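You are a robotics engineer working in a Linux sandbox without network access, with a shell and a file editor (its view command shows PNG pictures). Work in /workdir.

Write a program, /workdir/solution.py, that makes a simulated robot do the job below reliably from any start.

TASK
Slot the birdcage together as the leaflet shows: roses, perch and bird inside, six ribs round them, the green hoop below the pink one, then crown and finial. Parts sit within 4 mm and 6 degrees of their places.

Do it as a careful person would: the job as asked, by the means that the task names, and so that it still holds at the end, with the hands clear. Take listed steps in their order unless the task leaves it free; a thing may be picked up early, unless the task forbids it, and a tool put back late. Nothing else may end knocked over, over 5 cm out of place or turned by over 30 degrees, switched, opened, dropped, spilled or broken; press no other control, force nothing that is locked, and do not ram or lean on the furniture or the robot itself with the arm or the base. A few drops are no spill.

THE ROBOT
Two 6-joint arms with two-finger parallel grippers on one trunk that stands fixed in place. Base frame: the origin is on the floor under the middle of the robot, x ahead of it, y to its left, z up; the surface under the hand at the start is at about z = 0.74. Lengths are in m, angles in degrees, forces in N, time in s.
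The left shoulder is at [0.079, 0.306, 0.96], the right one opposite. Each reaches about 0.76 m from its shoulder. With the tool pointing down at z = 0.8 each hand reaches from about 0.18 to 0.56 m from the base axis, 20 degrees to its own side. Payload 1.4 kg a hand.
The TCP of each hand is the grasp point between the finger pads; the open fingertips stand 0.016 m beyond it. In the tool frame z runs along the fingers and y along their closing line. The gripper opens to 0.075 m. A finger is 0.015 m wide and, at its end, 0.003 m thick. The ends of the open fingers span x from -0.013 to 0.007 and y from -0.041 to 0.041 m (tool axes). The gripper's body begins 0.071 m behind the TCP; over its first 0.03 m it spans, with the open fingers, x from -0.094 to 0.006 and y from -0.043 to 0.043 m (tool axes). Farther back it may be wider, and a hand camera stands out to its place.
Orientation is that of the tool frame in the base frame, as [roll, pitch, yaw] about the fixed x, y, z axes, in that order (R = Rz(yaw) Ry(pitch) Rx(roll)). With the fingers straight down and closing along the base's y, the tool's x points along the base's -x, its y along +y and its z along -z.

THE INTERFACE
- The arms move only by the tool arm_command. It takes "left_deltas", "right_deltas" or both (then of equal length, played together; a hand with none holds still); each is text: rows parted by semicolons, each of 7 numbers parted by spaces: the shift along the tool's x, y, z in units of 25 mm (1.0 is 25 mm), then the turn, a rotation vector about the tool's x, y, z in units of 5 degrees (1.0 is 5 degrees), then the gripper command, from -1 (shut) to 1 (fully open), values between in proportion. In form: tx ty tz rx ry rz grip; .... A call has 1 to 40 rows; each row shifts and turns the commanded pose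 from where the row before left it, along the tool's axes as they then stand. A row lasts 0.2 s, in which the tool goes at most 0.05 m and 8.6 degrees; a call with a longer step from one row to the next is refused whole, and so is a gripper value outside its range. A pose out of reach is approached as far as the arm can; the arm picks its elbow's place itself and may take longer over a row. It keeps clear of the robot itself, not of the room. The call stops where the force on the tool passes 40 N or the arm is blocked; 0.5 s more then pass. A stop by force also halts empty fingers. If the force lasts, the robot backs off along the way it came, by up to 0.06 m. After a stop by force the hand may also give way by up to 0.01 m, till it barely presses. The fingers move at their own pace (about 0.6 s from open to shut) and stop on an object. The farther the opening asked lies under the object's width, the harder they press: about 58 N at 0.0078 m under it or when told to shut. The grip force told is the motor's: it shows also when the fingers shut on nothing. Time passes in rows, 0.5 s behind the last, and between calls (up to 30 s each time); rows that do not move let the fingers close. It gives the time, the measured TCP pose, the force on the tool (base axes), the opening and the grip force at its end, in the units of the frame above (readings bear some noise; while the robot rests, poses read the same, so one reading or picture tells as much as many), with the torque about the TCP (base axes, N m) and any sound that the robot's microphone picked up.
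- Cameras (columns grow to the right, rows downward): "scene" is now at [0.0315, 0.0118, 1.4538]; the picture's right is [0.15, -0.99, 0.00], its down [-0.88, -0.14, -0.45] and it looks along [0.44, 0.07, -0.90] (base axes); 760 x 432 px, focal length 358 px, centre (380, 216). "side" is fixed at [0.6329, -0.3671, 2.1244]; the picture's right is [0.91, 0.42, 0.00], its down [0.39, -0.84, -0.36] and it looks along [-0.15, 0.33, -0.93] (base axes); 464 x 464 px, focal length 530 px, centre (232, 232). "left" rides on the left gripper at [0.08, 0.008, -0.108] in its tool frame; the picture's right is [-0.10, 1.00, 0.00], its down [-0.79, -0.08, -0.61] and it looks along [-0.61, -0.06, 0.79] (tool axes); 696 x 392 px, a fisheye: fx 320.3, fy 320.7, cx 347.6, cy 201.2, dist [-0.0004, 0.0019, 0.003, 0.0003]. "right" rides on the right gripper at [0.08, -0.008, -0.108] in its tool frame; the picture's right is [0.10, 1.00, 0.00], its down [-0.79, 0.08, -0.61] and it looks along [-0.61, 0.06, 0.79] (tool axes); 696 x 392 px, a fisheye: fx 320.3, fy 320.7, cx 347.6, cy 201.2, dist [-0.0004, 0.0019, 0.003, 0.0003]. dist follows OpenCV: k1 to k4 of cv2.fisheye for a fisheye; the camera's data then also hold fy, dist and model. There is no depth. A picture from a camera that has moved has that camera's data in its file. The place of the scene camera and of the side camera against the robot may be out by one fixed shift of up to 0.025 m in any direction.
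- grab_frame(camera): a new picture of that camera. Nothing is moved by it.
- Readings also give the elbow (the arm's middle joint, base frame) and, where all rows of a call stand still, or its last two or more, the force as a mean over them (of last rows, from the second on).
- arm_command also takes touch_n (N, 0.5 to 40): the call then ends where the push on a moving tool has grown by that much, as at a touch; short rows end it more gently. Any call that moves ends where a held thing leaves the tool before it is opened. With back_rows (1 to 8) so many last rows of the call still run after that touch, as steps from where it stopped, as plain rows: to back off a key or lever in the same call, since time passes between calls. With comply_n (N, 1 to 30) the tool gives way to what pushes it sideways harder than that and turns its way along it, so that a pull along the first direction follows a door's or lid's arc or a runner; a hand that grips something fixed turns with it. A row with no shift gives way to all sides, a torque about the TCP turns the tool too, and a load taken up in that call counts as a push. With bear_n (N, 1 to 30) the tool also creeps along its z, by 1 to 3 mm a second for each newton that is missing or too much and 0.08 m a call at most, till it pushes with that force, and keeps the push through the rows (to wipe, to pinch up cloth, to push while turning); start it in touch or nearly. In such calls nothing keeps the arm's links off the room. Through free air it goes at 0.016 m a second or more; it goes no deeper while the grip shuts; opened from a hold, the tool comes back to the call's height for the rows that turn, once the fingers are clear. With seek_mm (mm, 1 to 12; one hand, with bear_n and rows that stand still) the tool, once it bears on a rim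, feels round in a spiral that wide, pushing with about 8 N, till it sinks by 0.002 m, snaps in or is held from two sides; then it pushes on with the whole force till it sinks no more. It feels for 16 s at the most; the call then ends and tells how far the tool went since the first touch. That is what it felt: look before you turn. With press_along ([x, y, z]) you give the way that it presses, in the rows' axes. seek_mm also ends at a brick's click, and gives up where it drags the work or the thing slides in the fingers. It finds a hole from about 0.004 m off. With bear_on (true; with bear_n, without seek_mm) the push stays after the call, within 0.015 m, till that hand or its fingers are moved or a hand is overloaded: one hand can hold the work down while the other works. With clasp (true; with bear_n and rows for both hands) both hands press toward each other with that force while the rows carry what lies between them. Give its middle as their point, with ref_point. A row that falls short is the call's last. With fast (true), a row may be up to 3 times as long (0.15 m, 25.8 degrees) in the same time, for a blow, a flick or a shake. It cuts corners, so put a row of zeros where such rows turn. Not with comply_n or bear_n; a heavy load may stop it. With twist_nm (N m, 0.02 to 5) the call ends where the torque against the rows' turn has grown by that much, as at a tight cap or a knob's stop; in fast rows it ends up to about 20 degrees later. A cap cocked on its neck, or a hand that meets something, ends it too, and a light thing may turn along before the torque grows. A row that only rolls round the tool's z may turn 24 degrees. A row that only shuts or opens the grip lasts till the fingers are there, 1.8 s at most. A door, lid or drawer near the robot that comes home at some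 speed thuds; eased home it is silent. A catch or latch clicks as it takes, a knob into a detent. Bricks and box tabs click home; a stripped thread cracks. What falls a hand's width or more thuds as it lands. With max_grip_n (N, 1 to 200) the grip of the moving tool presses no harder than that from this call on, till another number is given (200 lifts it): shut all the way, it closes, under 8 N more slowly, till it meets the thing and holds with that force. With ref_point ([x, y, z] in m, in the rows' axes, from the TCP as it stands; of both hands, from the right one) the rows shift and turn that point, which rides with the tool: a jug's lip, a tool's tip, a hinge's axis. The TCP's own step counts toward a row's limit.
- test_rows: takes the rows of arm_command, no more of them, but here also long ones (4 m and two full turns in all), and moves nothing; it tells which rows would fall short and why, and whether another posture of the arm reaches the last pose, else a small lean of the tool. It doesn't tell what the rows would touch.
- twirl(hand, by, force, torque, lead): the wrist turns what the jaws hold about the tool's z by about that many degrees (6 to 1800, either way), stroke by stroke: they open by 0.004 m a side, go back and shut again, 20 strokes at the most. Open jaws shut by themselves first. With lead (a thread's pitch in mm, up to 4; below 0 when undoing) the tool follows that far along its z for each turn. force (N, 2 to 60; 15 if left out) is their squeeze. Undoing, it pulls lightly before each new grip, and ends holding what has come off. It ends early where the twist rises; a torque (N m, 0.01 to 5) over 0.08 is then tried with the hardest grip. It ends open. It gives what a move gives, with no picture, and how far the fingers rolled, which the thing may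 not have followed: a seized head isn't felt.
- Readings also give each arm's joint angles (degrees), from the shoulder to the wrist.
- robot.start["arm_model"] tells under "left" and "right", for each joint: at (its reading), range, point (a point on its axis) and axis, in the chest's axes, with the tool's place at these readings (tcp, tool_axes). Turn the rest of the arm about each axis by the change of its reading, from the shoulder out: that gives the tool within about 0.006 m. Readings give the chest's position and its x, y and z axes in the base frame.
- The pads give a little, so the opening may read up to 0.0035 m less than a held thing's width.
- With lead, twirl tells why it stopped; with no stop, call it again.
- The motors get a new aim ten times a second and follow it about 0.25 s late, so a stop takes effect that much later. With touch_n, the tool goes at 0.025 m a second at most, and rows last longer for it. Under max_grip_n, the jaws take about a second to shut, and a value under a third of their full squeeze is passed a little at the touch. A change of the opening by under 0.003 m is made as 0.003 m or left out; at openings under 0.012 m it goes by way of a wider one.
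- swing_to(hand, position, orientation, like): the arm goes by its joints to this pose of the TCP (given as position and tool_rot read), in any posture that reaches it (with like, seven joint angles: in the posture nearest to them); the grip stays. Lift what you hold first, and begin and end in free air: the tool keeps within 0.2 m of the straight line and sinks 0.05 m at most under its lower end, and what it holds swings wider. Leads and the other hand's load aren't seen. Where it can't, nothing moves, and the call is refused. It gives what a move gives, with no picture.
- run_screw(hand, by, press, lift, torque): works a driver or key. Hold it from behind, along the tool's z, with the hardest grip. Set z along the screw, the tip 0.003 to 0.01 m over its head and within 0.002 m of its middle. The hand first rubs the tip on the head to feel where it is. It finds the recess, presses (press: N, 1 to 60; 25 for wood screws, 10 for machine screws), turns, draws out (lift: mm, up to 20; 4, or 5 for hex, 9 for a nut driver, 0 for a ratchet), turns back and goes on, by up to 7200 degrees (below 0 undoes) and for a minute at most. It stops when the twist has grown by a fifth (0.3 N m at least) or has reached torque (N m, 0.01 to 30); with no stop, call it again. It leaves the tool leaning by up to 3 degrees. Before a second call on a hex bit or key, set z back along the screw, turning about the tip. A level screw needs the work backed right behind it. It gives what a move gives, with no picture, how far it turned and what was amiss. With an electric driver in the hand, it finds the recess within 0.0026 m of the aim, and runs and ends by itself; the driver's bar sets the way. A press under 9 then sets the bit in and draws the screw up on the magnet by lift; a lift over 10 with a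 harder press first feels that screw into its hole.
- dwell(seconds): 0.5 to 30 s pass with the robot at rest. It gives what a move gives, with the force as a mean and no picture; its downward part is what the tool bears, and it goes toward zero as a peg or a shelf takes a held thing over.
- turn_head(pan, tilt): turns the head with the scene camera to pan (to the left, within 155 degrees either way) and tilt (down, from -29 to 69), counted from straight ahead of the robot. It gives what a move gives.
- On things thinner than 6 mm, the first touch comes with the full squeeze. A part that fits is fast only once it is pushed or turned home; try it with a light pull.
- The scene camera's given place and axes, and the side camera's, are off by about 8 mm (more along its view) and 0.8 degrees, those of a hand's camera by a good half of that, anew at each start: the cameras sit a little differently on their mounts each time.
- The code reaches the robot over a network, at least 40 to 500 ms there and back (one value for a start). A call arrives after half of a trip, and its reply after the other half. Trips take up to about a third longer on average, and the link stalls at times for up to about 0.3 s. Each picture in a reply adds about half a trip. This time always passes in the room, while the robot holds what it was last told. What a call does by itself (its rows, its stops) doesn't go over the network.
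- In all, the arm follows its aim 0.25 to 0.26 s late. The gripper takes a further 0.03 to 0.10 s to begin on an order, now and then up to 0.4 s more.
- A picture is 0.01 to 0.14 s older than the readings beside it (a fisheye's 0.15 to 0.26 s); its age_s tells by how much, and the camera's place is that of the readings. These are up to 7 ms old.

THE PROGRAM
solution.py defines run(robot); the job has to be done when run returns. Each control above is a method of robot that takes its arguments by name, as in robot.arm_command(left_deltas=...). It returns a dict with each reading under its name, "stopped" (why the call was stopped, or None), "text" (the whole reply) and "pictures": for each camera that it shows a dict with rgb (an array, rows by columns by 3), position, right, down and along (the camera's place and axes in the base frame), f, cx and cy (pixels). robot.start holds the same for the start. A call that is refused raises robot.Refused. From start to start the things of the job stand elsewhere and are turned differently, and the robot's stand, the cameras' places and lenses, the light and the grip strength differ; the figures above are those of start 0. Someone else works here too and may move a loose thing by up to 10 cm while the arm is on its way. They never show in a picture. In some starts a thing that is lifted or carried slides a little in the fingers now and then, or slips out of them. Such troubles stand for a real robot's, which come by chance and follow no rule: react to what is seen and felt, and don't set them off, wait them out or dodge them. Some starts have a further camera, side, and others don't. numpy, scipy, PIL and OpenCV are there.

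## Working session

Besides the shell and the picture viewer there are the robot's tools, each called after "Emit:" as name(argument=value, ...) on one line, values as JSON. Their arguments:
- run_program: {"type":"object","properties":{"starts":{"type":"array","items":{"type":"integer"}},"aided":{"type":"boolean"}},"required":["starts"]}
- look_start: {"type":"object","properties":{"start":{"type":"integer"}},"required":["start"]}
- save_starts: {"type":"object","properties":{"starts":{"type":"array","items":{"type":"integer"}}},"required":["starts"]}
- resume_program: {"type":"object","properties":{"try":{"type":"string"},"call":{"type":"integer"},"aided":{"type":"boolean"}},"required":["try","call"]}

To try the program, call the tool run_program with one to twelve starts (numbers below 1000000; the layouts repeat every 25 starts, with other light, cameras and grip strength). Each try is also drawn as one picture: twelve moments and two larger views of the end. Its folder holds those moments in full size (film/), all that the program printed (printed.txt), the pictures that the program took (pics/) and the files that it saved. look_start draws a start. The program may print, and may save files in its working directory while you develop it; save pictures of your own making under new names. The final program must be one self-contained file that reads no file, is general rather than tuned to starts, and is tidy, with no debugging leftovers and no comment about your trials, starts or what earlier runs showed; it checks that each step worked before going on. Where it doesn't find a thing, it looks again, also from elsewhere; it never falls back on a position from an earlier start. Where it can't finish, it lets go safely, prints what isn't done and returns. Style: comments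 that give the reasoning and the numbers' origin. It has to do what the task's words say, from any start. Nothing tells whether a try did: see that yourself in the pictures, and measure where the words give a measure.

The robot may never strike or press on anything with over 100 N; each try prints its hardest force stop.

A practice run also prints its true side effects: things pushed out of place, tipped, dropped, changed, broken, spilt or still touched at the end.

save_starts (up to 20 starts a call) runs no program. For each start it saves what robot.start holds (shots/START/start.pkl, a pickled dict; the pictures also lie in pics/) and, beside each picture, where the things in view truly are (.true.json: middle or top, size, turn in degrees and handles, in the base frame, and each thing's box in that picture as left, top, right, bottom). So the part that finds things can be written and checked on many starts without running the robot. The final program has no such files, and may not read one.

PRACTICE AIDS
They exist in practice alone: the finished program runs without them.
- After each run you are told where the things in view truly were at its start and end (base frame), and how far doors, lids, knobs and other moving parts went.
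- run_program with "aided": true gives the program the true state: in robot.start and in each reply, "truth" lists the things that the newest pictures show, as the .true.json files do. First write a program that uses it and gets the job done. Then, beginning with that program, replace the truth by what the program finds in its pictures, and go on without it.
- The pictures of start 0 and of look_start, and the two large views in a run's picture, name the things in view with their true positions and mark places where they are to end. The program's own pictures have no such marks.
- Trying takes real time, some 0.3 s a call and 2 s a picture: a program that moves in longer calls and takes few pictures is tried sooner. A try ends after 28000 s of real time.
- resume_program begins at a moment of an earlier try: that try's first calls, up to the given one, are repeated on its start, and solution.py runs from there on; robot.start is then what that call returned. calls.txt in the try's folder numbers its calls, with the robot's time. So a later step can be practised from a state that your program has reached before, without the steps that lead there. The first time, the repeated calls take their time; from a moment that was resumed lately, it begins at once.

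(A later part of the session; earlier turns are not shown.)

```bash
cd /workdir && cat src/h_rig.py
```

```text
# ----------------------------------------------------------------------------------------------
# The robot, seen from the board: true poses go in and come out, rows and readings stay in here.
# ----------------------------------------------------------------------------------------------

class Trouble(Exception):
    """A step did not work out; the caller looks again and tries anew."""


class Rig:
    def __init__(self, robot):
        self.robot, self.reply = robot, robot.start
        first = {name: View(robot.start["pictures"][name]) for name in ("scene", *HANDS)}
        self.white = dict.fromkeys(first, np.float32([180, 180, 180]))
        self.mount, self.finger_views = dict(MOUNT), {hand: [] for hand in HANDS}
        self.board, places = find_board(first.values()), []         # in the base frame
        self.floor = np.eye(4)                                      # the cage's floor, in the board's frame
        for name, view in first.items():
            self._balance(name, view)
            view.T = inverse(self.board) @ view.told
            fit = locate_camera(view, spread_of(20, 2.5), self.fixtures(), self.floor)
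            if fit.support > 0.62:
                places.append(step_between(self.board, view.told @ inverse(fit.T)) * [1, 1, 0, 0, 0, 1])
        self.board = nudged(self.board, np.median(places or [np.zeros(6)], 0))
        self.anchor = self.board                                    # the board's pose that the arms' errors count from
        self.blocked = False                                        # whether a move has fallen short lately
        self.error = {hand: ArmError(hand, self.reading(hand)) for hand in HANDS}
        self.aim = {hand: self.reading(hand) for hand in HANDS}     # where the rows are thought to have sent the tool
        self.asked = dict.fromkeys(HANDS, WIDEST)                   # the opening that the rows ask for
        self.first_views = [self._from_hand(hand, first[hand], self.fixtures()) for hand in HANDS]
        self.first_views.append(self._from_head(first["scene"], self.fixtures()))

    def fixtures(self):
        return [(WOODWORK, np.eye(4)), (FLOOR, self.floor)]

    def reading(self, hand):
        R = Rotation.from_euler("xyz", self.reply[hand + "_tool_rot"], degrees=True).as_matrix()
        return pose(R, np.array(self.reply[hand + "_position"]) * 1000)

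    def opening(self, hand):
        return self.reply[hand + "_grip_width"] * 1000

    def force(self, hand):
        return np.linalg.norm(self.reply[hand + "_wrist_force"])

    def tool(self, hand):
        return inverse(self.anchor) @ self.error[hand].true_pose(self.reading(hand))[0]

    def balls(self, hand):
        centres, radii = arm_balls(hand, self.board, self.tool(hand)[None], self.opening(hand))
        return centres[0], radii

    def look(self, camera, things):
        """A new picture, located against the board. things are what may hide the board's marks."""
        view = View(self.robot.grab_frame(camera=camera)["pictures"][camera])
        return self._from_hand(camera, view, things) if camera in HANDS else self._from_head(view, things)

    def _balance(self, camera, view):
        white = white_of(view)
        self.white[camera] = self.white[camera] if white is None else white
        view.balanced = view.rgb / self.white[camera]

    def _mark_arms(self, view, hands):
        view.screens = [(gripper_solid(round(self.opening(hand))), self.tool(hand)) for hand in HANDS]
        view.screens.append((BEAM, inverse(self.board)))
        centres, radii = map(np.concatenate, zip(*map(self.balls, hands)))
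        view.arms = centres[radii > 20], radii[radii > 20] + 5

    def _from_head(self, view, things):
        self._balance("scene", view)
        self._mark_arms(view, HANDS)
        view.T = inverse(self.board) @ view.told
        fit = locate_camera(view, spread_of(20, 2.5), things, self.floor)
        view.T, view.located = fit.T, fit.support > LOCATED
        return view

    def _expect(self, hand, view):
        self._mark_arms(view, [OTHER[hand]])
        view.tool = self.tool(hand)
        view.T = view.tool @ self.mount[hand]

    def doubt(self, hand, point):
        """The covariance of the tool's pose, for steps about a point."""
        covariance = spread_turned(self.error[hand].true_pose(self.reading(hand))[1], self.board[:3, :3].T)
        return spread_at(covariance, point - self.tool(hand)[:3, 3])

    def _from_hand(self, hand, view, things):
        """Finds where a hand's picture was taken from, and learns the arm's error from that."""
        self._balance(hand, view)
        view.opening = self.opening(hand)
        if len(self.finger_views[hand]) < 4 and self.asked[hand] > 30:
            self.finger_views[hand].append(view)
            self.mount[hand] = find_mount(hand, self.finger_views[hand])[0]
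        self._expect(hand, view)
        # The second try is for a cage that has been nudged, the third for the whole board.
        for leeway, floor in ((spread_of(2, 0.3), self.floor), (spread_of(2, 0.3), None), (spread_of(12, 1.5), self.floor)):
            fit = locate_camera(view, 2 * self.doubt(hand, view.T[:3, 3]) + leeway, things, floor)
            view.located = fit.support > LOCATED and fit.count > 80
            if view.located:
                found = fit.T @ inverse(self.mount[hand])
                noise = spread_at(0.3 * fit.covariance, (found - fit.T)[:3, 3]) + spread_of(0.1, 0.03)
                # What the arm's own error can't account for is put down to the board, which lies loose on the table.
                surprise, doubt = step_between(found, view.tool), self.doubt(hand, view.tool[:3, 3]) + noise
                if np.linalg.norm(surprise[:2]) > 3 + 3 * np.sqrt(np.trace(doubt[:2, :2])):
                    self.anchor = self.anchor @ nudged(np.eye(4), surprise * [1, 1, 0, 0, 0, 1], found[:3, 3])
                self.correct(hand, view, found, noise)
                break
        return view

    def correct(self, hand, view, found, noise):
        """Takes in where the tool was found to be, and sets the picture that it has just taken right by that."""
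        self.error[hand].learn(self.reading(hand), self.anchor @ found, spread_turned(noise, self.board[:3, :3]))
        # The robot's limits go by its readings, so plans need the board where the readings of both arms put it.
        self.board = shifted(self.anchor, -np.mean([error.mean_shift() for error in self.error.values()], 0))
        self._expect(hand, view)

    def send(self, hand, aims, pace=40.0, opening=None, pressing=False, **options):
        """Plays rows through these poses, which are readings, at pace mm a row (one for all, or one each); then sets
        the jaws to opening. Returns why the robot stopped or fell short, or None."""
        def size(A, B, mm):
            change = step_between(A, B)
            return max(np.linalg.norm(change[:3]) / mm, np.linalg.norm(change[3:]) / min(8.0, mm / 3))

        stops = [self.aim[hand]]
        for aim, after, mm in zip(aims, [*aims[1:], None], np.broadcast_to(pace, len(aims))):
            if after is None or size(stops[-1], after, mm) > 1:
                change, count = step_between(stops[-1], aim), int(size(stops[-1], aim, mm)) + 1
                stops += [nudged(stops[-1], change * k / count) for k in range(1, count + 1)]
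        rows = [(B, inverse(A) @ B, self.asked[hand]) for A, B in zip(stops, stops[1:])]
        if opening is not None and (opening != self.asked[hand] or not rows):
            rows.append((stops[-1], np.eye(4), opening))
        for first in range(0, len(rows), 40):
            part = rows[first:first + 40]
            text = "; ".join("%.4f " * 6 % (*S[:3, 3] / 25, *turn_of(S[:3, :3]) / 5) + "%.3f" % (2 * jaws / WIDEST - 1)
                             for _, S, jaws in part)
            self.reply = self.robot.arm_command(**{hand + "_deltas": text}, **options)
            # A row that is out of reach ends the call, but isn't told as a stop.
            short = next((why for key, why in self.reply.items() if "out of reach" in key), None)
            stopped, read, error = self.reply["stopped"] or short, self.reading(hand), self.error[hand]
            self.blocked |= bool(short)
            if stopped:
                self.aim[hand] = read
                error.moved_to(read)
                return stopped
            for aim, _, _ in part[:-1]:
                if abs(joints_for(hand, aim)[0][0] - error.last_joints[0]) > 0.5:
                    error.moved_to(aim)
            error.moved_to(read)
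            self.aim[hand], _, self.asked[hand] = part[-1]
            if not pressing:
                # A free tool comes to rest a millimetre off its aim, now here, now there; a larger miss means
                # that the aim wasn't where it was thought to be.
                miss = step_between(self.aim[hand], read)
                self.aim[hand] = nudged(self.aim[hand], miss * (1.0 if np.abs(miss).max() > 3 else 0.6))
        return None

    def follow(self, hand, way, **options):
        return self.send(hand, [self.error[hand].reading_for(self.anchor @ T) for T in way], **options)

    def move(self, hand, goal, pace=12.0, **options):
        return self.follow(hand, straight(self.tool(hand), goal), pace=pace, **options)

    def shift(self, hand, *offsets, pace=12.0, **options):
        """Straight moves to these offsets from the present aim, so that nothing else is asked of the joints."""
        return self.send(hand, [shifted(self.aim[hand], self.board[:3, :3] @ by) for by in offsets], pace=pace, **options)

    def withdraw(self, hand, by):
        """A move from where the tool is rather than from its aim, so that it leaves off pressing and drags nothing."""
        return self.send(hand, [shifted(self.reading(hand), self.board[:3, :3] @ by)], pace=5)

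    def settle(self, hand, goal, within, point=np.zeros(3), tries=3):
        """Sends the tool to goal again till a point that rides with it is within so many mm, height counting half."""
        for _ in range(tries):
            if np.linalg.norm((carry(goal, point) - carry(self.tool(hand), point)) * [1, 1, 0.5]) < within:
                return
            if self.move(hand, goal):
                raise Trouble("the %s hand was stopped" % hand)

    def set_jaws(self, hand, opening, force=200):
        self.asked[hand] = opening
        self.send(hand, [], opening=opening, pressing=True, max_grip_n=force)
```

```bash
cd /workdir && cat src/l_job.py | sed -n 1,400p
```

```text
# ----------------------------------------------------------------------------------------------
# The job
# ----------------------------------------------------------------------------------------------

TOUCH = 10              # N; the force that the motors tell wanders by about 4
PRESENT = 0.45          # the support of an outline that is there is 0.5 to 0.9, of one that isn't under 0.3


class Part:
    """T is where it is (None if that isn't known); place is the number of the place that it fills, if any."""

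    def __init__(self, kind):
        self.kind, self.solid, self.T, self.place, self.views = kind, SOLIDS[kind], None, None, []
        self.amiss = False      # it was put in, has been shut in, and no longer looks right


class Hold:
    """A part in a hand. P is its pose in the tool, rest the turn in which it lay."""

    def __init__(self, hand, part, P, grasp, width):
        self.hand, self.part, self.P, self.width = hand, part, P, width
        self.grasp_width, self.rest = grasp.width, part.T[:3, :3]
        self.worth, self.plain = 1.0, True      # how well its outline fitted last time, and whether it could be made out
        self.troubles = 0

    def stance(self):
        return Stance(0.0, self.hand, Grasp(inverse(self.P), max(self.grasp_width, round(self.width)), 0.0), None, None, None)


# Base frame. Parked, a hand is high and to its own side; from the lookouts the cameras cover the table between them.
PARKED = {hand: pose(tool_turn(0, 10), [290, side * 380, 1010]) for hand, side in zip(HANDS, (1, -1))}
LOOKOUTS = [(260, 180, 0, -12), (260, 400, 0, -12), (330, 60, -60, 0), (420, 330, -70, 10), (400, 250, 60, 0), (260, 20, 0, -8)]


PATIENCE = 3000         # s; three times what the job takes when all goes well


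class Job:
    def __init__(self, robot):
        self.rig, self.hold = Rig(robot), None
        self.parts = [Part(kind) for kind, _ in PLACES]
        self.failed = []        # tool poses from which something didn't work
        self.audit_due = False

    # -- What stands where ---------------------------------------------------------------------

    def things(self, *but):
        if self.hold:
            self.hold.part.T = self.rig.tool(self.hold.hand) @ self.hold.P
        return self.rig.fixtures() + [(p.solid, p.T) for p in self.parts if p.T is not None and p not in but]

    def wobbly(self):
        """The parts that stand on the tips of their pegs. A touch topples them, and then they may roll off the table."""
        return [p for p in self.parts if p.kind in PEG_DEPTH and p.T is not None and p.T[2, 2] > 0.99 and p.T[2, 3] < 10]

    def room(self, *but, other_arm=None):
        halos = [(p.solid, shifted(p.T, 3 * heading(a))) for p in self.wobbly() if p not in but for a in range(0, 360, 90)]
        return Room(self.rig.board, self.things(*but) + halos, other_arm)

    def cage(self):
        return [(FLOOR, self.rig.floor)] + [(part.solid, part.T) for part in self.placed()]

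    def look(self, camera):
        return self.rig.look(camera, self.things(), self.cage())

    def filling(self, number):
        """The part that fills a place, or None."""
        return next((part for part in self.parts if number is not None and part.place == number), None)

    def target(self, number):
        """A place, set by the part that bears it where that one has play in its own seat."""
        kind, T = PLACES[number]
        bearer = self.filling(BEARER.get(kind))
        place = self.rig.floor @ T
        return pose(place[:3, :3], carry(bearer.T, (T - PLACES[bearer.place][1])[:3, 3])) if bearer else place

    def seated(self, number, T):
        kind, place = PLACES[number][0], self.target(number)
        apart, turned = difference(kind, place, T)
        if kind not in PEGGED:
            return apart < 3.5 and turned < 5
        # A peg that is all the way down is in its hole, which holds it upright; only the bird can still face amiss.
        askew = abs(step_between(place, T)[5]) if kind == "bird" else 0
        return abs(T[2, 3] - place[2, 3]) < 2.8 and apart < 6 and turned < 12 and askew < 4.5

    def vacant(self, kind, T):
        return all(part.T is None or difference(kind, part.T, T)[0] > 15 for part in self.parts if part.kind == kind)

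    def placed(self):
        return sorted((part for part in self.parts if part.place is not None), key=lambda part: part.place)

    def in_cage(self, part):
        return np.hypot(*(part.T - self.rig.floor)[:2, 3]) < SLOT_RADIUS + 10 and part.T[2, 2] > 0.9

    def follow_cage(self, views):
        """The floor lies loose, and a few newtons slide it. Moves it, with all that is in, to where close views show it."""
        rig, things = self.rig, self.things()
        views = [view for view in views if view.located and np.linalg.norm((view.T - rig.floor)[:3, 3]) < 450]
        outlines = [(view, marks_outline(FLOOR_MARKS, rig.floor, view, things)) for view in views]
        # The parts have play in their seats, so it takes a good sight of the floor itself to tell a small move.
        least = 1.2 if sum(len(marks[0]) for _, marks in outlines) > 120 else 4.0
        outlines += [(view, landmark_outline(solid, T, view, things)) for view in views for solid, T in self.cage()]
        for mm, degrees, enough in ((2.5, 1.5, LOCATED), (12, 6, PRESENT)):
            spread = spread_at(spread_of([mm, mm, 0.01], [0.01, 0.01, degrees]), -rig.floor[:3, 3])
            fit = fit_move(outlines, np.eye(4), spread, 5, 500)
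            if fit.support > enough and fit.count > 100:
                move = nudged(np.eye(4), step_between(np.eye(4), fit.T) * [1, 1, 0, 0, 0, 1])
                slots = carry(rig.floor, heading(SLOT_ANGLES) * SLOT_RADIUS)
                if np.linalg.norm(carry(move, slots) - slots, axis=1).max() > least:
                    rig.floor = move @ rig.floor
                    for part in self.placed():
                        part.T = move @ part.T
                return

    # -- Getting about -------------------------------------------------------------------------

    def go(self, hand, goal, opening=None, roundabout=True):
        """Takes a hand to goal if there is a way past everything as it stands. Returns whether there is."""
        rig, carried = self.rig, [self.hold.part] if self.hold and self.hold.hand == hand else []
        room = self.room(*carried, other_arm=rig.balls(OTHER[hand]))
        load = (self.hold.part.solid, self.hold.P) if carried else None
        if room.clearance(hand, goal[None], opening or rig.opening(hand), load)[0] < -2:
            return False
        if opening and room.clearance(hand, goal[None], rig.opening(hand))[0] < 3 and opening < rig.opening(hand) - 3:
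            rig.set_jaws(hand, opening)
        way = find_way(room, hand, rig.tool(hand), goal, rig.opening(hand), load, roundabout)
        if way is None:
            return False
        # The arm cuts corners by up to half a row's length, so it slows down where there is little room.
        gaps = minimum_filter1d(room.clearance(hand, way, rig.opening(hand), load), 3)
        stopped = rig.follow(hand, way, pace=np.clip(1.8 * gaps, 14, 40), opening=opening)
        if stopped:
            raise Trouble("the %s hand was stopped on its way: %s" % (hand, stopped))
        return True

    def park(self, hand):
        """Returns whether the hand is out of the way."""
        goal = inverse(self.rig.board) @ PARKED[hand]
        return np.abs(step_between(self.rig.tool(hand), goal)).max() < 15 or self.go(hand, goal)

    def travel(self, hand, goal, opening=None):
        """Like go, but rather than be gone round, the other hand makes way if it is empty."""
        if not self.go(hand, goal, opening, roundabout=False):
            if not self.hold or self.hold.hand == hand:
                self.park(OTHER[hand])
            if not self.go(hand, goal, opening):
                raise Trouble("there is no clear way for the %s hand" % hand)

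    def make_room(self, hand, poses):
        """Parks the other hand if it stands near any of these poses of this one."""
        gaps = gaps_to_arm(*arm_balls(hand, self.rig.board, np.array(poses), WIDEST), self.rig.balls(OTHER[hand]))
        if gaps.min() < 25 and not self.park(OTHER[hand]):
            raise Trouble("the %s hand can't get out of the way" % OTHER[hand])

    def watch(self, hand, points, but=(), holder_poses=()):
        """Brings an empty hand to where it sees these points. Returns whether it got there."""
        rig, other = self.rig, OTHER[hand]
        poses = np.array([rig.tool(other), *holder_poses])
        centres, radii = arm_balls(other, rig.board, poses, rig.opening(other) + SPARE)
        room = self.room(other_arm=(centres.reshape(-1, 3), np.tile(radii, len(poses))))
        screens = self.things(*but) + [(gripper_solid(round(rig.opening(other))), poses[min(1, len(poses) - 1)]),
                                       (BEAM, inverse(rig.board))]
        across = points.mean(0) - carry(poses[1], MOUNT[other][:3, 3]) if len(holder_poses) else None
        balls = centres[0, radii > 20], radii[radii > 20]
        goals = vantages(room, hand, rig.tool(hand), points, screens, balls, across, self.failed)[:3]
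        for goal, roundabout in [*((goal, False) for goal in goals), *((goal, True) for goal in goals)]:
            with self.remembering(goal):
                if np.abs(step_between(rig.tool(hand), goal)).max() < 12 or self.go(hand, goal, None, roundabout):
                    return True
        return False

    # -- Finding -------------------------------------------------------------------------------

    def lost(self, kind=None):
        return [p for p in self.parts if p.T is None and kind in (None, p.kind)]

    def loose(self, kind):
        return [p for p in self.parts if p.kind == kind and p.place is None and p.T is not None]

    def spot(self, views):
        """Looks for all lost parts in these views: first where they are laid out or belong, then anywhere."""
        views = [view for view in views if view.located]
        self.follow_cage(views)
        open_places = [(kind, self.target(number)) for number, (kind, _) in enumerate(PLACES) if not self.filling(number)]
        for kind, T in [*(("rib", T) for T in IN_RACK), *ON_RAILS.items(), *open_places[:1]]:
            if self.lost(kind) and self.vacant(kind, T):
                fit = fit_solid(SOLIDS[kind], T, spread_of([1, 1, 0.3], [0.7, 0.7, 1]), views, self.things(), tries=300)
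                if fit.count > 40 and fit.support > PRESENT:
                    self.lost(kind)[0].T = fit.T
        # Big parts come first, so that they aren't taken for small ones of their colour.
        for kind in ("green hoop", "pink hoop", "crown", "bird", "rose", "perch", "rib", "finial"):
            lost = self.lost(kind)
            for part, sighting in zip(lost, sightings(views, kind, self.things(), len(lost)) if lost else ()):
                part.views = sorted(views, key=lambda view: np.linalg.norm((view.T - sighting.T)[:3, 3]))
                part.T = at_rest(kind, sighting.T, part.views[0].T[:3, 3])

    def search(self, kind=None, earlier=()):
        """Looks from one place after another till all parts, or one of this kind, are found. Returns whether they are."""
        def lookouts():
            for hand in 2 * HANDS:      # one may stand in the other's way at first
                self.park(hand)
            yield [self.look(camera) for camera in (*HANDS, "scene")] + list(earlier)
            for x, y, towards, tilt in LOOKOUTS:
                views = []
                for hand, side in zip(HANDS, (1, -1)):
                    with contextlib.suppress(Trouble):
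                        goal = pose(tool_turn(side * towards, tilt), [x, side * y, 965])
                        self.travel(hand, inverse(self.rig.board) @ goal, WIDEST)
                        views.append(self.look(hand))
                yield views

        missing = len(self.lost(kind))
        for views in lookouts():
            self.spot(views)
            if len(self.lost(kind)) < (missing if kind else 1):
                return True
        return False

    def sight(self, part, views):
        """Finds the part anew in close pictures, near where it was thought to be. Returns whether it is there."""
        kind, solid, known = part.kind, part.solid, self.things(part)
        middle, large = carry(part.T, solid.middle), solid.radius > 50
        earlier = [] if large else seen_by(part.views, middle)[:1]        # a second view tells the depth
        found = fit_solid(solid, part.T, about_middle(solid, part.T, [2, 2, 0.7], 2), views + earlier, known)
        if found.support < (PRESENT if large else 0.8):
            showing = seen_by(views, middle)
            tries = [sight_at(showing + more, kind, showing[0].pixels(middle), known, [part.T])
                     for more in ([earlier, []] if earlier else [[]]) if showing]
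            found = next((s for s in tries if s.score > max(CONVINCING - 0.05, tries[-1].score - 0.06)), None)
        if found is None:
            part.T = None
            self.spot(views)
            return False
        part.T, part.views = at_rest(kind, found.T, views[0].T[:3, 3]), views
        return True

    # -- Holding -------------------------------------------------------------------------------

    def check_grip(self):
        if self.rig.opening(self.hold.hand) < self.hold.width / 2:
            raise Trouble("the %s has left the fingers" % self.hold.part.kind)

    def underside(self):
        return carry(self.rig.tool(self.hold.hand) @ self.hold.P, self.hold.part.solid.all_corners)[:, 2].min()

    def measure(self, *watchers):
        """Finds the held part's pose in the hand, from the hand's own camera and any watchers'. Returns the views."""
        rig, hold, part = self.rig, self.hold, self.hold.part
        self.check_grip()
        own, *others = taken = [self.look(hand) for hand in (hold.hand, *watchers)]
        others, screens = [view for view in others if view.located], taken[-1].screens
        if others and not own.located:
            # The hand's own camera has no mat in view, so the part, as the watcher sees it, tells where the hand is.
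            spread = rig.doubt(hold.hand, part.T[:3, 3]) + spread_of(1.5, 1)
            seen = fit_solid(part.solid, part.T, spread, others, self.things(part))
            if seen.support > PRESENT:
                noise = spread_at(seen.covariance, seen.T[:3, :3] @ inverse(hold.P)[:3, 3]) + spread_of(1, 0.7)
                rig.correct(hold.hand, own, seen.T @ inverse(hold.P), noise)
                screens = own.screens
            else:
                others = []
        for view in taken:
            view.screens = screens
        self.fit_held(own.tool, [own, *others])
        return taken

    def fit_held(self, tool, views):
        """Between flat pads a part can slide along them and pivot about their closing line, but hardly do more."""
        hold, part, known = self.hold, self.hold.part, self.things(self.hold.part)

        def fit(pivot, mm, degrees):
            T = tool @ nudged(hold.P, np.r_[0, 0, 0, 0, pivot, 0], Z * 7)
            spread = spread_at(spread_of(mm, degrees, tool[:3, :3]), T[:3, 3] - carry(tool, Z * 7))
            return fit_solid(part.solid, T, spread, views, known)

        def worth(f):
            return (f.support + f.weakest) / 2      # a view along the pads can't see a pivot, and mustn't outvote one that does

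        def merit(f):
            return worth(f) - 0.07 - 0.004 * min(difference(part.kind, f.T, tool @ hold.P)[1], 25)

        loose = 0.5 if part.solid.radius > 50 else 1.0
        best = fit(0, [1.2, 0.7, 1.2], np.array([2, 3, 2]) * loose)
        if worth(best) < np.clip(hold.worth - 0.08, 0.55, 0.7):
            wider = [fit(pivot, [4, 1, 4], np.array([5, 9, 5]) * loose) for pivot in (0, -20 * loose, 20 * loose)]
            if max(f.support for f in [best, *wider]) < PRESENT:
                wider += [fit(pivot, [5, 1, 5], [6, 9, 6]) for pivot in (-90, -65, -40, -20, 20, 40, 65, 90)]
            best = max(wider, key=merit) if max(map(merit, wider)) > worth(best) else best
        if best.support > 0.3 and best.count > 30:
            hold.P, hold.worth = inverse(tool) @ best.T, worth(best)
        part.T, hold.plain = tool @ hold.P, best.support > 0.3 or best.count < 60

    def check_sight(self):
        if not self.hold.plain:
            raise Trouble("it can't be made out how the %s lies in the fingers" % self.hold.part.kind)

    def close_on(self, part, stance):
        """From the stand-off, goes in along the fingers and shuts them. Returns the new hold."""
        rig, hand, tool = self.rig, stance.hand, stance.tool
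        rig.settle(hand, stand_off(stance), 2.0)
        if rig.move(hand, tool, pace=5, touch_n=TOUCH) and np.linalg.norm(step_between(rig.tool(hand), tool)[:3]) > 3:
            rig.shift(hand, 25 * stance.away)
            raise Trouble("the %s hand met something on its way in to the %s" % (hand, part.kind))
        rig.settle(hand, tool, 1.5, tries=2)
        if carry(part.T, part.solid.all_corners)[:, 2].max() < 8:
            # A rib that lies flat is only 4 mm high, so the fingertips go right down onto the mat.
            rig.shift(hand, -Z * (rig.tool(hand)[2, 3] - tool[2, 3] + 2.5), pace=3, pressing=True)
        # Jaws that shut fast or hard on a small round thing can shoot it across the room; under 8 N they shut slowly.
        for force in [200] if part.solid.radius > 50 else [7, 25 if part.kind == "bird" else 200]:
            rig.set_jaws(hand, 0, force)
            width = rig.opening(hand)
            if not 0.65 * stance.grasp.width - 0.9 < width < stance.grasp.width + 6:        # the pads give a little
                rig.set_jaws(hand, stance.opening)
                rig.shift(hand, STAND_OFF * stance.away)
                raise Trouble("the fingers shut to %.0f mm on the %s" % (width, part.kind))
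        # Shutting draws the part and the hand together along the closing line.
        P = inverse(rig.tool(hand)) @ part.T
        off = (P @ inverse(inverse(tool) @ part.T))[1, 3]
        return Hold(hand, part, shifted(P, -Y * off), stance.grasp, width)

    def pick(self, part, stance):
        """Returns without the part if it turns out to lie otherwise than was planned for."""
        rig, hand, planned = self.rig, stance.hand, part.T
        self.make_room(hand, [stance.tool, stand_off(stance)])
        self.travel(hand, stand_off(stance), stance.opening)
        views, skin = [self.look(hand)], carry(planned, part.solid.skin(5.0))
        if unhidden(views[0], skin, views[0].screens).mean() < (0.15 if part.solid.radius > 50 else 0.6):
            views[:0] = [self.look(OTHER[hand])] if self.watch(OTHER[hand], skin, [part], [rig.tool(hand), stance.tool]) else []
        if not self.sight(part, views):
            raise Trouble("the %s is no longer where it was" % part.kind)
        apart, turned = difference(part.kind, planned, part.T)
        if apart > 7 or turned > 12:
            return
        # The hand follows the part's shift and its turn about the vertical; a fitted lean is too unsure to follow.
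        twin = min(twins(part.kind), key=lambda t: np.linalg.norm(step_between(planned, part.T @ t)[3:]))
        part.T, pads = part.T @ twin, carry(stance.tool, Z * 7)
        step = np.r_[carry(part.T @ inverse(planned), pads) - pads, 0, 0, step_between(planned, part.T)[5]]
        tool = nudged(stance.tool, step, pads)
        tools = moved([tool] * 4, np.outer(range(4), Z))
        gaps = self.room(part).clearance(hand, tools, stance.opening)
        if gaps.max() < 0.5:
            raise Trouble("the fingers have no room at the %s" % part.kind)
        tool = tools[np.argmax(gaps > min(2.0, gaps.max() - 0.3))]
        self.hold, part.place, part.views = self.close_on(part, stance._replace(tool=tool)), None, []
        if rig.shift(hand, Z * max(PICK_LIFT, FREE[part.kind] if self.in_cage(part) else 0), pace=8):
            raise Trouble("the %s could not be lifted" % part.kind)
        self.measure()

    def let_go(self, stance):
        hand, self.hold.part.T = self.hold.hand, self.rig.tool(self.hold.hand) @ self.hold.P
        self.rig.set_jaws(hand, stance.opening)
        self.hold = None
        if self.rig.shift(hand, STAND_OFF * stance.away, pace=10):
            raise Trouble("the %s hand was stopped as it backed off" % hand)

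    def hand_over(self, meeting):
        rig, hold, taker = self.rig, self.hold, meeting.taker
        part, grasp_pose = hold.part, inverse(meeting.giver_tool @ hold.P) @ taker.tool
        self.make_room(hold.hand, [meeting.giver_tool])
        self.travel(hold.hand, meeting.giver_tool)
        self.travel(taker.hand, stand_off(taker), taker.opening)
        planned = hold.P
        view = self.measure(taker.hand)[1]
        self.check_sight()
        if np.linalg.norm(carry(hold.P @ grasp_pose, Z * 7) - carry(planned @ grasp_pose, Z * 7)) > 6:
            return
        # What counts is where the part is as the taker sees it, whatever is amiss with either arm's place.
        fit = fit_solid(part.solid, part.T, about_middle(part.solid, part.T, 2.5, 1), [view], self.things(part))
        part.T = fit.T if fit.support > PRESENT else part.T
        new_hold = self.close_on(part, taker._replace(tool=part.T @ grasp_pose))
        new_hold.rest = hold.rest
        rig.set_jaws(hold.hand, min(hold.width + SPARE, WIDEST))
        self.hold = new_hold
        if rig.shift(hold.hand, -STAND_OFF * rig.tool(hold.hand)[:3, 2], pace=10):
            raise Trouble("the %s hand was stopped as it backed off" % hold.hand)
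        self.measure(hold.hand)
        self.park(hold.hand)

    def set_down(self, stance):
        hand, part = stance.hand, self.hold.part
        self.make_room(hand, [stance.tool, stand_off(stance)])
        self.travel(hand, shifted(stance.tool, Z * 15))
        self.measure()
        self.rig.shift(hand, -Z * (self.underside() + 0.5), pace=3, touch_n=TOUCH, pressing=True)
        if self.underside() > 10:
            raise Trouble("the %s doesn't come down onto the mat" % part.kind)
        self.let_go(stance)
        self.sight(part, [self.look(hand)])

    # -- Putting in ----------------------------------------------------------------------------

    def push(self, height):
        """Lowers the held part from this height over its place, step by step; if it sticks, lifts it back.

        The arm strays by a millimetre as it sets off, and a peg sticks on a rim from that far off. So the hand goes
        6 mm in, which is 3 N on a peg that has stuck, and stirs. Whenever it stays too high it stirs once more, wider
        and further back, since a stuck peg skates the way that the fingers point."""
        rig, hand, kind = self.rig, self.hold.hand, self.hold.part.kind
        top, back = rig.reading(hand)[2, 3], -2 * rig.tool(hand)[:3, 2] * [1, 1, 0]
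        circle, first = heading(np.arange(0, 361, 45)), height - ENTRY[kind] + 6
```

```bash
cd /workdir && cat src/l_job.py | sed -n 400,743p
```

```text
        circle, first = heading(np.arange(0, 361, 45)), height - ENTRY[kind] + 6

        def sunk():
            return top - rig.reading(hand)[2, 3]

        # A hoop that catches on a rib tilts in the fingers unfelt, so it is looked at before it goes far.
        last = height + 2.5 if kind in PEGGED else min(height + 2.5, first + 7)
        depths = np.linspace(first, last, int((last - first) / 8) + 2)
        for step, depth in zip(np.diff(depths, prepend=0), depths):
            stir = [*(2.5 * circle - Z * step), -Z * step] if depth == first else []
            rig.shift(hand, -Z * step, *stir, pace=2.5, pressing=True)
            if sunk() < min(depth, height) - 3:
                rig.shift(hand, *(back + (4.5 if depth == first else 2.5) * circle), 0 * Z, pace=2.5, pressing=True)
                if sunk() < min(depth, height) - 3.5:
                    return rig.withdraw(hand, Z * sunk())

    def insert(self, number, stance):
        """Lowers the held part into its place, measuring before and after each push, and lets go once it is home."""
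        rig, hold, hand = self.rig, self.hold, stance.hand
        part, kind, place = hold.part, hold.part.kind, stance.tool @ inverse(stance.grasp.G)
        entry, bearer, twin = ENTRY[kind], self.filling(BEARER.get(kind)), inverse(self.target(number)) @ place
        tip = -Z * entry * (kind in PEGGED)
        poses = [shifted(stance.tool, Z * (entry + 2)), stance.tool, stand_off(stance), shifted(stance.tool, Z * FREE[kind])]
        self.make_room(hand, poses)
        self.travel(hand, poses[-1])
        near_tip = part.solid.skin(5.0)[part.solid.skin(5.0)[:, 2] < 12]
        watched = self.watch(OTHER[hand], carry(shifted(place, Z * (entry + 2)), near_tip), [part], poses)
        watchers = [OTHER[hand]] * watched

        def tool_for(height, aside=np.zeros(3)):
            R = (place @ inverse(hold.P))[:3, :3]
            if kind in ROUND:
                R = swing((rig.tool(hand) @ hold.P)[:3, 2], Z) @ rig.tool(hand)[:3, :3]
            return pose(R, place[:3, 3] + Z * height + aside - R @ hold.P[:3, 3])

        def give_up(why):
            self.failed += [rig.tool(watcher) for watcher in watchers]      # it may be in the way, or see badly from there
            if rig.blocked:
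                with contextlib.suppress(Trouble):
                    self.park(OTHER[hand])
            rig.withdraw(hand, Z * (max(FREE[kind] - height, 0) + 2 * rig.force(hand)))     # the arm gives 2 mm a newton
            raise Trouble("the %s %s" % (kind, why))

        pushes = corrections = presses = centrings = 0
        rig.blocked = False
        for _ in range(20):
            views = self.measure(*watchers)
            self.follow_cage(views)
            if bearer:
                fit = self.refit(bearer, views, [1, 1, 0.3], 1)
                bearer.T = fit.T if fit.support > PRESENT else bearer.T
            place = self.target(number) @ twin
            height, off = part.T[2, 3] - place[2, 3], (carry(part.T, tip) - place[:3, 3]) * [1, 1, 0]
            lean, aside = difference(kind, place, part.T)[1], heading(140.0 * pushes) * 1.2 * (pushes >= 2)
            is_in = height < entry - 3 and np.linalg.norm(off) < (6 if height < 2.5 else 4)
            if not hold.plain:
                give_up("can't be made out in the fingers")
            elif is_in and height < (2.5 if presses else 1.3):
                # The ribs have play in their slots, so what rests on them is drawn to the middle before it is let go.
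                drift = (part.T - rig.floor)[:3, 3] * [1, 1, 0]
                if kind in ("rose", "perch", "bird", "rib") or centrings == 2 or np.linalg.norm(drift) < 1.4:
                    break
                centrings += 1
                rig.shift(hand, -1.2 * drift, pace=2, pressing=True)
            elif rig.blocked:
                give_up("is out of reach as it is held")
            elif pushes + presses >= 6 or lean > 15:
                give_up("doesn't go into its place")
            elif rig.force(hand) > 2 * TOUCH or corrections >= 2 and height > entry + 6:
                give_up("meets something over its place")
            elif is_in:
                presses += 1
                rig.move(hand, tool_for(-2.5), pace=3, touch_n=2 * TOUCH, pressing=True)
            elif height < entry + 0.5:
                # It may be in touch, and would drag the cage along if it went sideways now.
                rig.withdraw(hand, Z * (entry + 3 - height))
            elif not self.has_room(np.array([tool_for(0), tool_for(entry + 2.5)])):
                give_up("has turned too far in the fingers")
            elif height < entry + 5.5 and lean < 4 and np.linalg.norm(off - aside) < 1.0 + 0.3 * corrections:
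                pushes, corrections = pushes + 1, 0
                self.push(height)
            else:
                corrections += 1
                goal = tool_for(entry + 2.5, aside)
                if rig.move(hand, goal, pace=5 if height < entry + 20 else 10, touch_n=1.5 * TOUCH) is None:
                    rig.settle(hand, goal, 0.6, carry(hold.P, tip), 2)
        else:
            give_up("doesn't come to stand over its place")
        self.let_go(stance)
        views = [self.look(camera) for camera in (hand, *watchers)]
        if difference(kind, place, self.target(number))[1] < 5:
            self.verify(part, number, views)
        else:
            part.T = self.refit(part, views, 2, 2).T        # a stopover, from which it is taken again next

    def has_room(self, tools):
        hand = self.hold.hand
        return (joints_for(hand, self.rig.board @ tools)[1].min() > 0
                and self.room(self.hold.part).clearance(hand, tools, self.hold.width + 4).min() > -1)

    def refit(self, part, views, mm, degrees):
        views, known = [view for view in views if view.located], self.things(part)
        fit = fit_solid(part.solid, part.T, spread_of(mm, degrees), views, known)
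        if "hoop" in part.kind and fit.support < 0.85:
            # Its ring fits however it is turned; only with the tabs in the right place do these find their edges too.
            turned = [fit_solid(part.solid, fit.T @ pose(turn(Z * yaw)), spread_of(0.5, [0.5, 0.5, 5]), views, known, rounds=3, tries=100)
                      for yaw in range(12, 180, 12)]
            best = max(turned, key=lambda f: f.support * f.count)
            if best.support * best.count > 1.05 * fit.support * fit.count:
                return best
        return fit

    def verify(self, part, number, views):
        fit = self.refit(part, views, 2, 2)
        if fit.support < 0.3:
            part.T = None
            raise Trouble("the %s is not to be seen in its place" % part.kind)
        part.T = fit.T
        if not self.seated(number, part.T):
            raise Trouble("the %s sits %.0f mm and %.0f degrees off its place"
                          % (part.kind, *difference(part.kind, self.target(number), part.T)))
        part.place = number
        self.audit_due |= number in (4, len(PLACES) - 1)      # before the ribs shut the inside in, and at the end

    def audit(self):
        """Looks over all that is in. What has been knocked out counts as loose again, unless it can't be got at."""
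        placed, self.audit_due = self.placed(), False
        if placed:
            points = np.vstack([carry(part.T, part.solid.skin(5.0)[::8]) for part in placed])
            views = [self.look(hand) for hand in HANDS if self.watch(hand, points, placed)]
            self.follow_cage(views)
            for part in placed:
                fit = self.refit(part, views, 1.5, [2, 2, 8 if part.kind == "bird" else 2])
                if fit.count > 60:
                    part.amiss = fit.support < 0.3 or not self.seated(part.place, fit.T)
                    part.T = fit.T if fit.support > PRESENT else part.T
                    if part.amiss and not self.filling(SHUT_IN_BY.get(part.kind)):
                        print("The %s is out of its place again." % part.kind)
                        part.T, part.place, part.amiss = part.T if fit.support > 0.3 else None, None, False

    # -- Deciding what to do next --------------------------------------------------------------

    def grudge(self, stance):
        return 2 * sum(near_any(np.array(self.failed).reshape(-1, 4, 4), stance.tool, 20, 20))

    def picks(self, part):
        """The stances for picking a part up. Those that failed before, and those blinded by the beam, come later."""
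        room, middle, beam = self.room(part), carry(part.T, part.solid.middle), [(BEAM, inverse(self.rig.board))]

        def cost(stance):
            blind = not in_sight(carry(stand_off(stance), MOUNT[stance.hand][:3, 3]), middle[None], beam, ((), ()))[0]
            return stance.cost + 2 * blind + self.grudge(stance)

        # Where room is short, a narrow margin has to do, or a hold 2 mm higher up.
        found = next(filter(None, (either_hand(room, part.kind, shifted(part.T, Z * up), PICK_LIFT, GRASPS[part.kind], margin)
                                   for up, margin in ((0, 0.7), (0, 0.3), (2, 0.3), (2, 0.0)))), [])
        return sorted((s._replace(cost=cost(s)) for s in found), key=lambda s: s.cost)

    def placings(self, number, room, grasps, margins=(1.0, 0.4), stopovers=()):
        """The stances for filling a place, or else one of the stopovers, best first."""
        kind, place = PLACES[number][0], self.target(number)
        poses, extras = map(np.array, zip(*[(place @ twin, 0.0) for twin in twins(kind)], *stopovers))
        found = next(filter(None, (either_hand(room, kind, place, FREE[kind], grasps, margin, inverse(place) @ poses)
                                   for margin in margins)), [])
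        which = [np.abs(poses - s.tool @ inverse(s.grasp.G)).sum((1, 2)).argmin() for s in found]
        eyes = moved(np.reshape([s.tool @ MOUNT[s.hand] for s in found], (-1, 4, 4)), Z * ENTRY[kind])
        extras = extras[which] + blindness(eyes, poses[which, :3, 3])
        # A firm hold counts most here, and a camera below the fingers sees a peg best.
        return sorted((s._replace(cost=s.cost + 0.4 * s.grasp.cost ** 2 + max(s.tool[2, 0] + 0.6, 0) + self.grudge(s) + extra)
                       for s, extra in zip(found, extras)), key=lambda s: s.cost)

    def stopovers(self, number, room, placings):
        """Where a part may be put in first and then be taken better: poses, each with the cost of the rest of the way.

        The bird may stand facing elsewhere. A rib may stand in another slot: no wrist can turn it from the rack to a far one."""
        kind = PLACES[number][0]
        if kind == "bird":
            return [(self.target(number) @ pose(turn(Z * yaw)), 4.5 + abs(yaw) / 90) for yaw in range(-165, 181, 15) if yaw]
        slots = [self.target(n) for n in range(number + 1, len(PLACES)) if kind == PLACES[n][0] == "rib"]
        slots = [T for T in slots if self.vacant(kind, T)]
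        grasps = list({id(s.grasp): s.grasp for s in placings}.values())[:24]
        return [(T, onward[0]) for T in slots
                for onward in [direct_pick(either_hand(room, kind, T, FREE[kind], grasps), placings)] if onward]

    def in_the_way(self, part):
        """A wobbly part that this one would touch as it is lifted, or None."""
        swept = cKDTree(np.vstack([carry(part.T, part.solid.skin()) + Z * up for up in range(0, PICK_LIFT, 5)]))
        return next((other for other in self.wobbly() if part not in self.wobbly()
                     and swept.query(carry(other.T, other.solid.skin()))[0].min() < 5), None)

    def plan_pick(self, number):
        """Which loose part to take for a place, and from which stance."""
        kind = PLACES[number][0]
        loose = sorted(self.loose(kind), key=lambda p: np.hypot(*p.T[:2, 3]))
        for other in filter(None, map(self.in_the_way, loose)):
            for stance in self.picks(other)[:1]:
                return other, stance
        room = self.room(*filter(self.in_cage, loose))
        placings = self.placings(number, room, GRASPS[kind])
        # A rib that isn't in the rack may be in the way, so it comes first. In the rack only the two end ones are free.
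        choice = [p for p in loose if not in_box(p.T[:3, 3], RACK)] or loose[::max(len(loose) - 1, 1)]
        choice = [(part, picks) for part in choice for picks in [self.picks(part)] if picks]
        if not choice:
            raise Trouble("neither hand can get at the %s" % kind)
        plans = [(99, choice[-1][1][0], choice[-1][0])]

        def consider(part, way, extra):
            plans.extend([(way[0] + extra, way[1], part)] if way else [])
            plans.sort(key=lambda plan: plan[0])

        for part, picks in choice:
            consider(part, direct_pick(picks, placings), 0)
        stopovers = self.stopovers(number, room, placings) if plans[0][0] > 7 else []
        for part, picks in choice if stopovers else ():
            grasps = [s.grasp for s in best_of_each(picks).values()][:60]
            consider(part, direct_pick(picks, self.placings(number, room, grasps, stopovers=stopovers)), 1)
        if plans[0][0] > 9:
            (part, picks), room = choice[-1], self.room(choice[-1][0])
            if kind in ROUND:
                consider(part, find_relay(room, kind, picks, placings, [part.T[:3, :3]]), 2)
            if kind not in ("rose", "finial"):      # these are too small for two hands
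                consider(part, find_meeting(room, kind, picks, placings, self.failed), 2)
        _, stance, part = plans[0]
        return part, stance

    @contextlib.contextmanager
    def remembering(self, tool):
        """Trouble in here counts against this pose of the tool in later plans."""
        try:
            yield
        except Trouble:
            self.failed.append(tool)
            raise

    def fetch(self, number):
        for part in self.loose(PLACES[number][0]):
            if self.seated(number, part.T):
                # It has dropped into its place by itself.
                skin = carry(part.T, part.solid.skin(5.0))
                return self.verify(part, number, [self.look(hand) for hand in HANDS if self.watch(hand, skin, [part])])
        part, stance = self.plan_pick(number)
        with self.remembering(stance.tool):
            self.pick(part, stance)

    def pass_on(self, number):
        """Takes the held part one step on: into its place if this hold serves there, else towards a hold that does."""
        hold, kind = self.hold, self.hold.part.kind
        if hold.troubles:
            self.measure()
        if hold.troubles >= 4:
            return self.put_down()
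        room, held, relay, meeting = self.room(hold.part), hold.stance(), None, None
        due = kind == PLACES[number][0]                                 # if not, it was only in the way, and is set aside
        number = number if due else [kind for kind, _ in PLACES].index(kind)

        def ways_in(stopovers=()):
            return [s for s in self.placings(number, room, [held.grasp], [0.4], stopovers) if due and s.hand == hold.hand]

        ready = ways_in()
        if not ready or ready[0].cost > 6.5:
            placings = self.placings(number, room, GRASPS[kind])
            ready = ways_in(self.stopovers(number, room, placings))
        if not ready or ready[0].cost > (9 if kind == "rib" else 6.5):
            relay = find_relay(room, kind, [held], placings, [hold.rest], 0.4) if kind in ROUND else None
            meeting = None if relay else find_meeting(room, kind, [held], placings, self.failed)
            if not (ready or relay or meeting):
                meeting = find_meeting(room, kind, [held], go_betweens(kind, held, placings), self.failed)
        if relay:
            self.set_down(relay.stance)
        elif meeting and not (ready and ready[0].cost < meeting.cost):
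            with self.remembering(meeting.giver_tool):
                self.hand_over(meeting)
        elif ready:
            with self.remembering(ready[0].tool):
                self.insert(number, ready[0])
        else:
            self.put_down()

    def put_down(self):
        hold = self.hold
        stance = find_put_down(self.room(hold.part), hold.hand, hold.part.kind, hold.P, min(hold.width + SPARE, WIDEST))
        if stance is None:
            raise Trouble("there is nowhere to put the %s down" % hold.part.kind)
        self.set_down(stance)

    def regain(self):
        """After trouble: finds out whether the part is still in the hand."""
        self.audit_due = True
        if self.hold:
            self.hold.troubles += 1
            try:
                self.check_grip()
            except Trouble:
                hand, self.hold.part.T, self.hold = self.hold.hand, None, None
                self.rig.set_jaws(hand, 20)

    def assemble(self):
        """Works at the first empty place, one step at a time, till all are filled or one can't be."""
        steps, vain_searches = collections.Counter(), collections.Counter()
        while self.rig.reply["clock"] < PATIENCE:
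            number = next((n for n in range(len(PLACES)) if not self.filling(n)), None)
            kind = None if number is None else PLACES[number][0]
            steps[number] += 1
            try:
                if steps[number] > 30:
                    return
                elif self.hold:
                    self.pass_on(number)
                elif kind and self.lost(kind) and vain_searches[kind] < (1 if self.loose(kind) else 3):
                    vain_searches[kind] += not self.search(kind)
                elif self.audit_due:
                    self.audit()
                elif self.loose(kind):
                    self.fetch(number)
                else:
                    return
            except (Trouble, self.rig.robot.Refused, np.linalg.LinAlgError) as trouble:
                print("Trying again, as", trouble)
                self.regain()

    def finish(self):
        """Leaves both hands empty and clear of the work."""
        with contextlib.suppress(Trouble):
            if self.hold:
                self.put_down()
        if self.hold:
            # There is no planned spot for it, so it is lowered till it touches and left there.
            hand = self.hold.hand
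            self.rig.shift(hand, -Z * self.hold.part.T[2, 3], pace=5, touch_n=TOUCH / 2, pressing=True)
            with contextlib.suppress(Trouble):
                self.let_go(Stance(0, hand, None, None, min(self.hold.width + SPARE, WIDEST), -self.rig.tool(hand)[:3, 2]))
        for hand in 2 * HANDS:
            with contextlib.suppress(Trouble):
                self.park(hand)


def run(robot):
    job = Job(robot)
    with contextlib.suppress(Trouble):
        job.search(earlier=job.rig.first_views)
    job.assemble()
    job.finish()
    missing = [kind for number, (kind, _) in enumerate(PLACES) if not job.filling(number) or job.filling(number).amiss]
    print("Not in place: " + ", ".join(missing) if missing else "The birdcage is together.")
```

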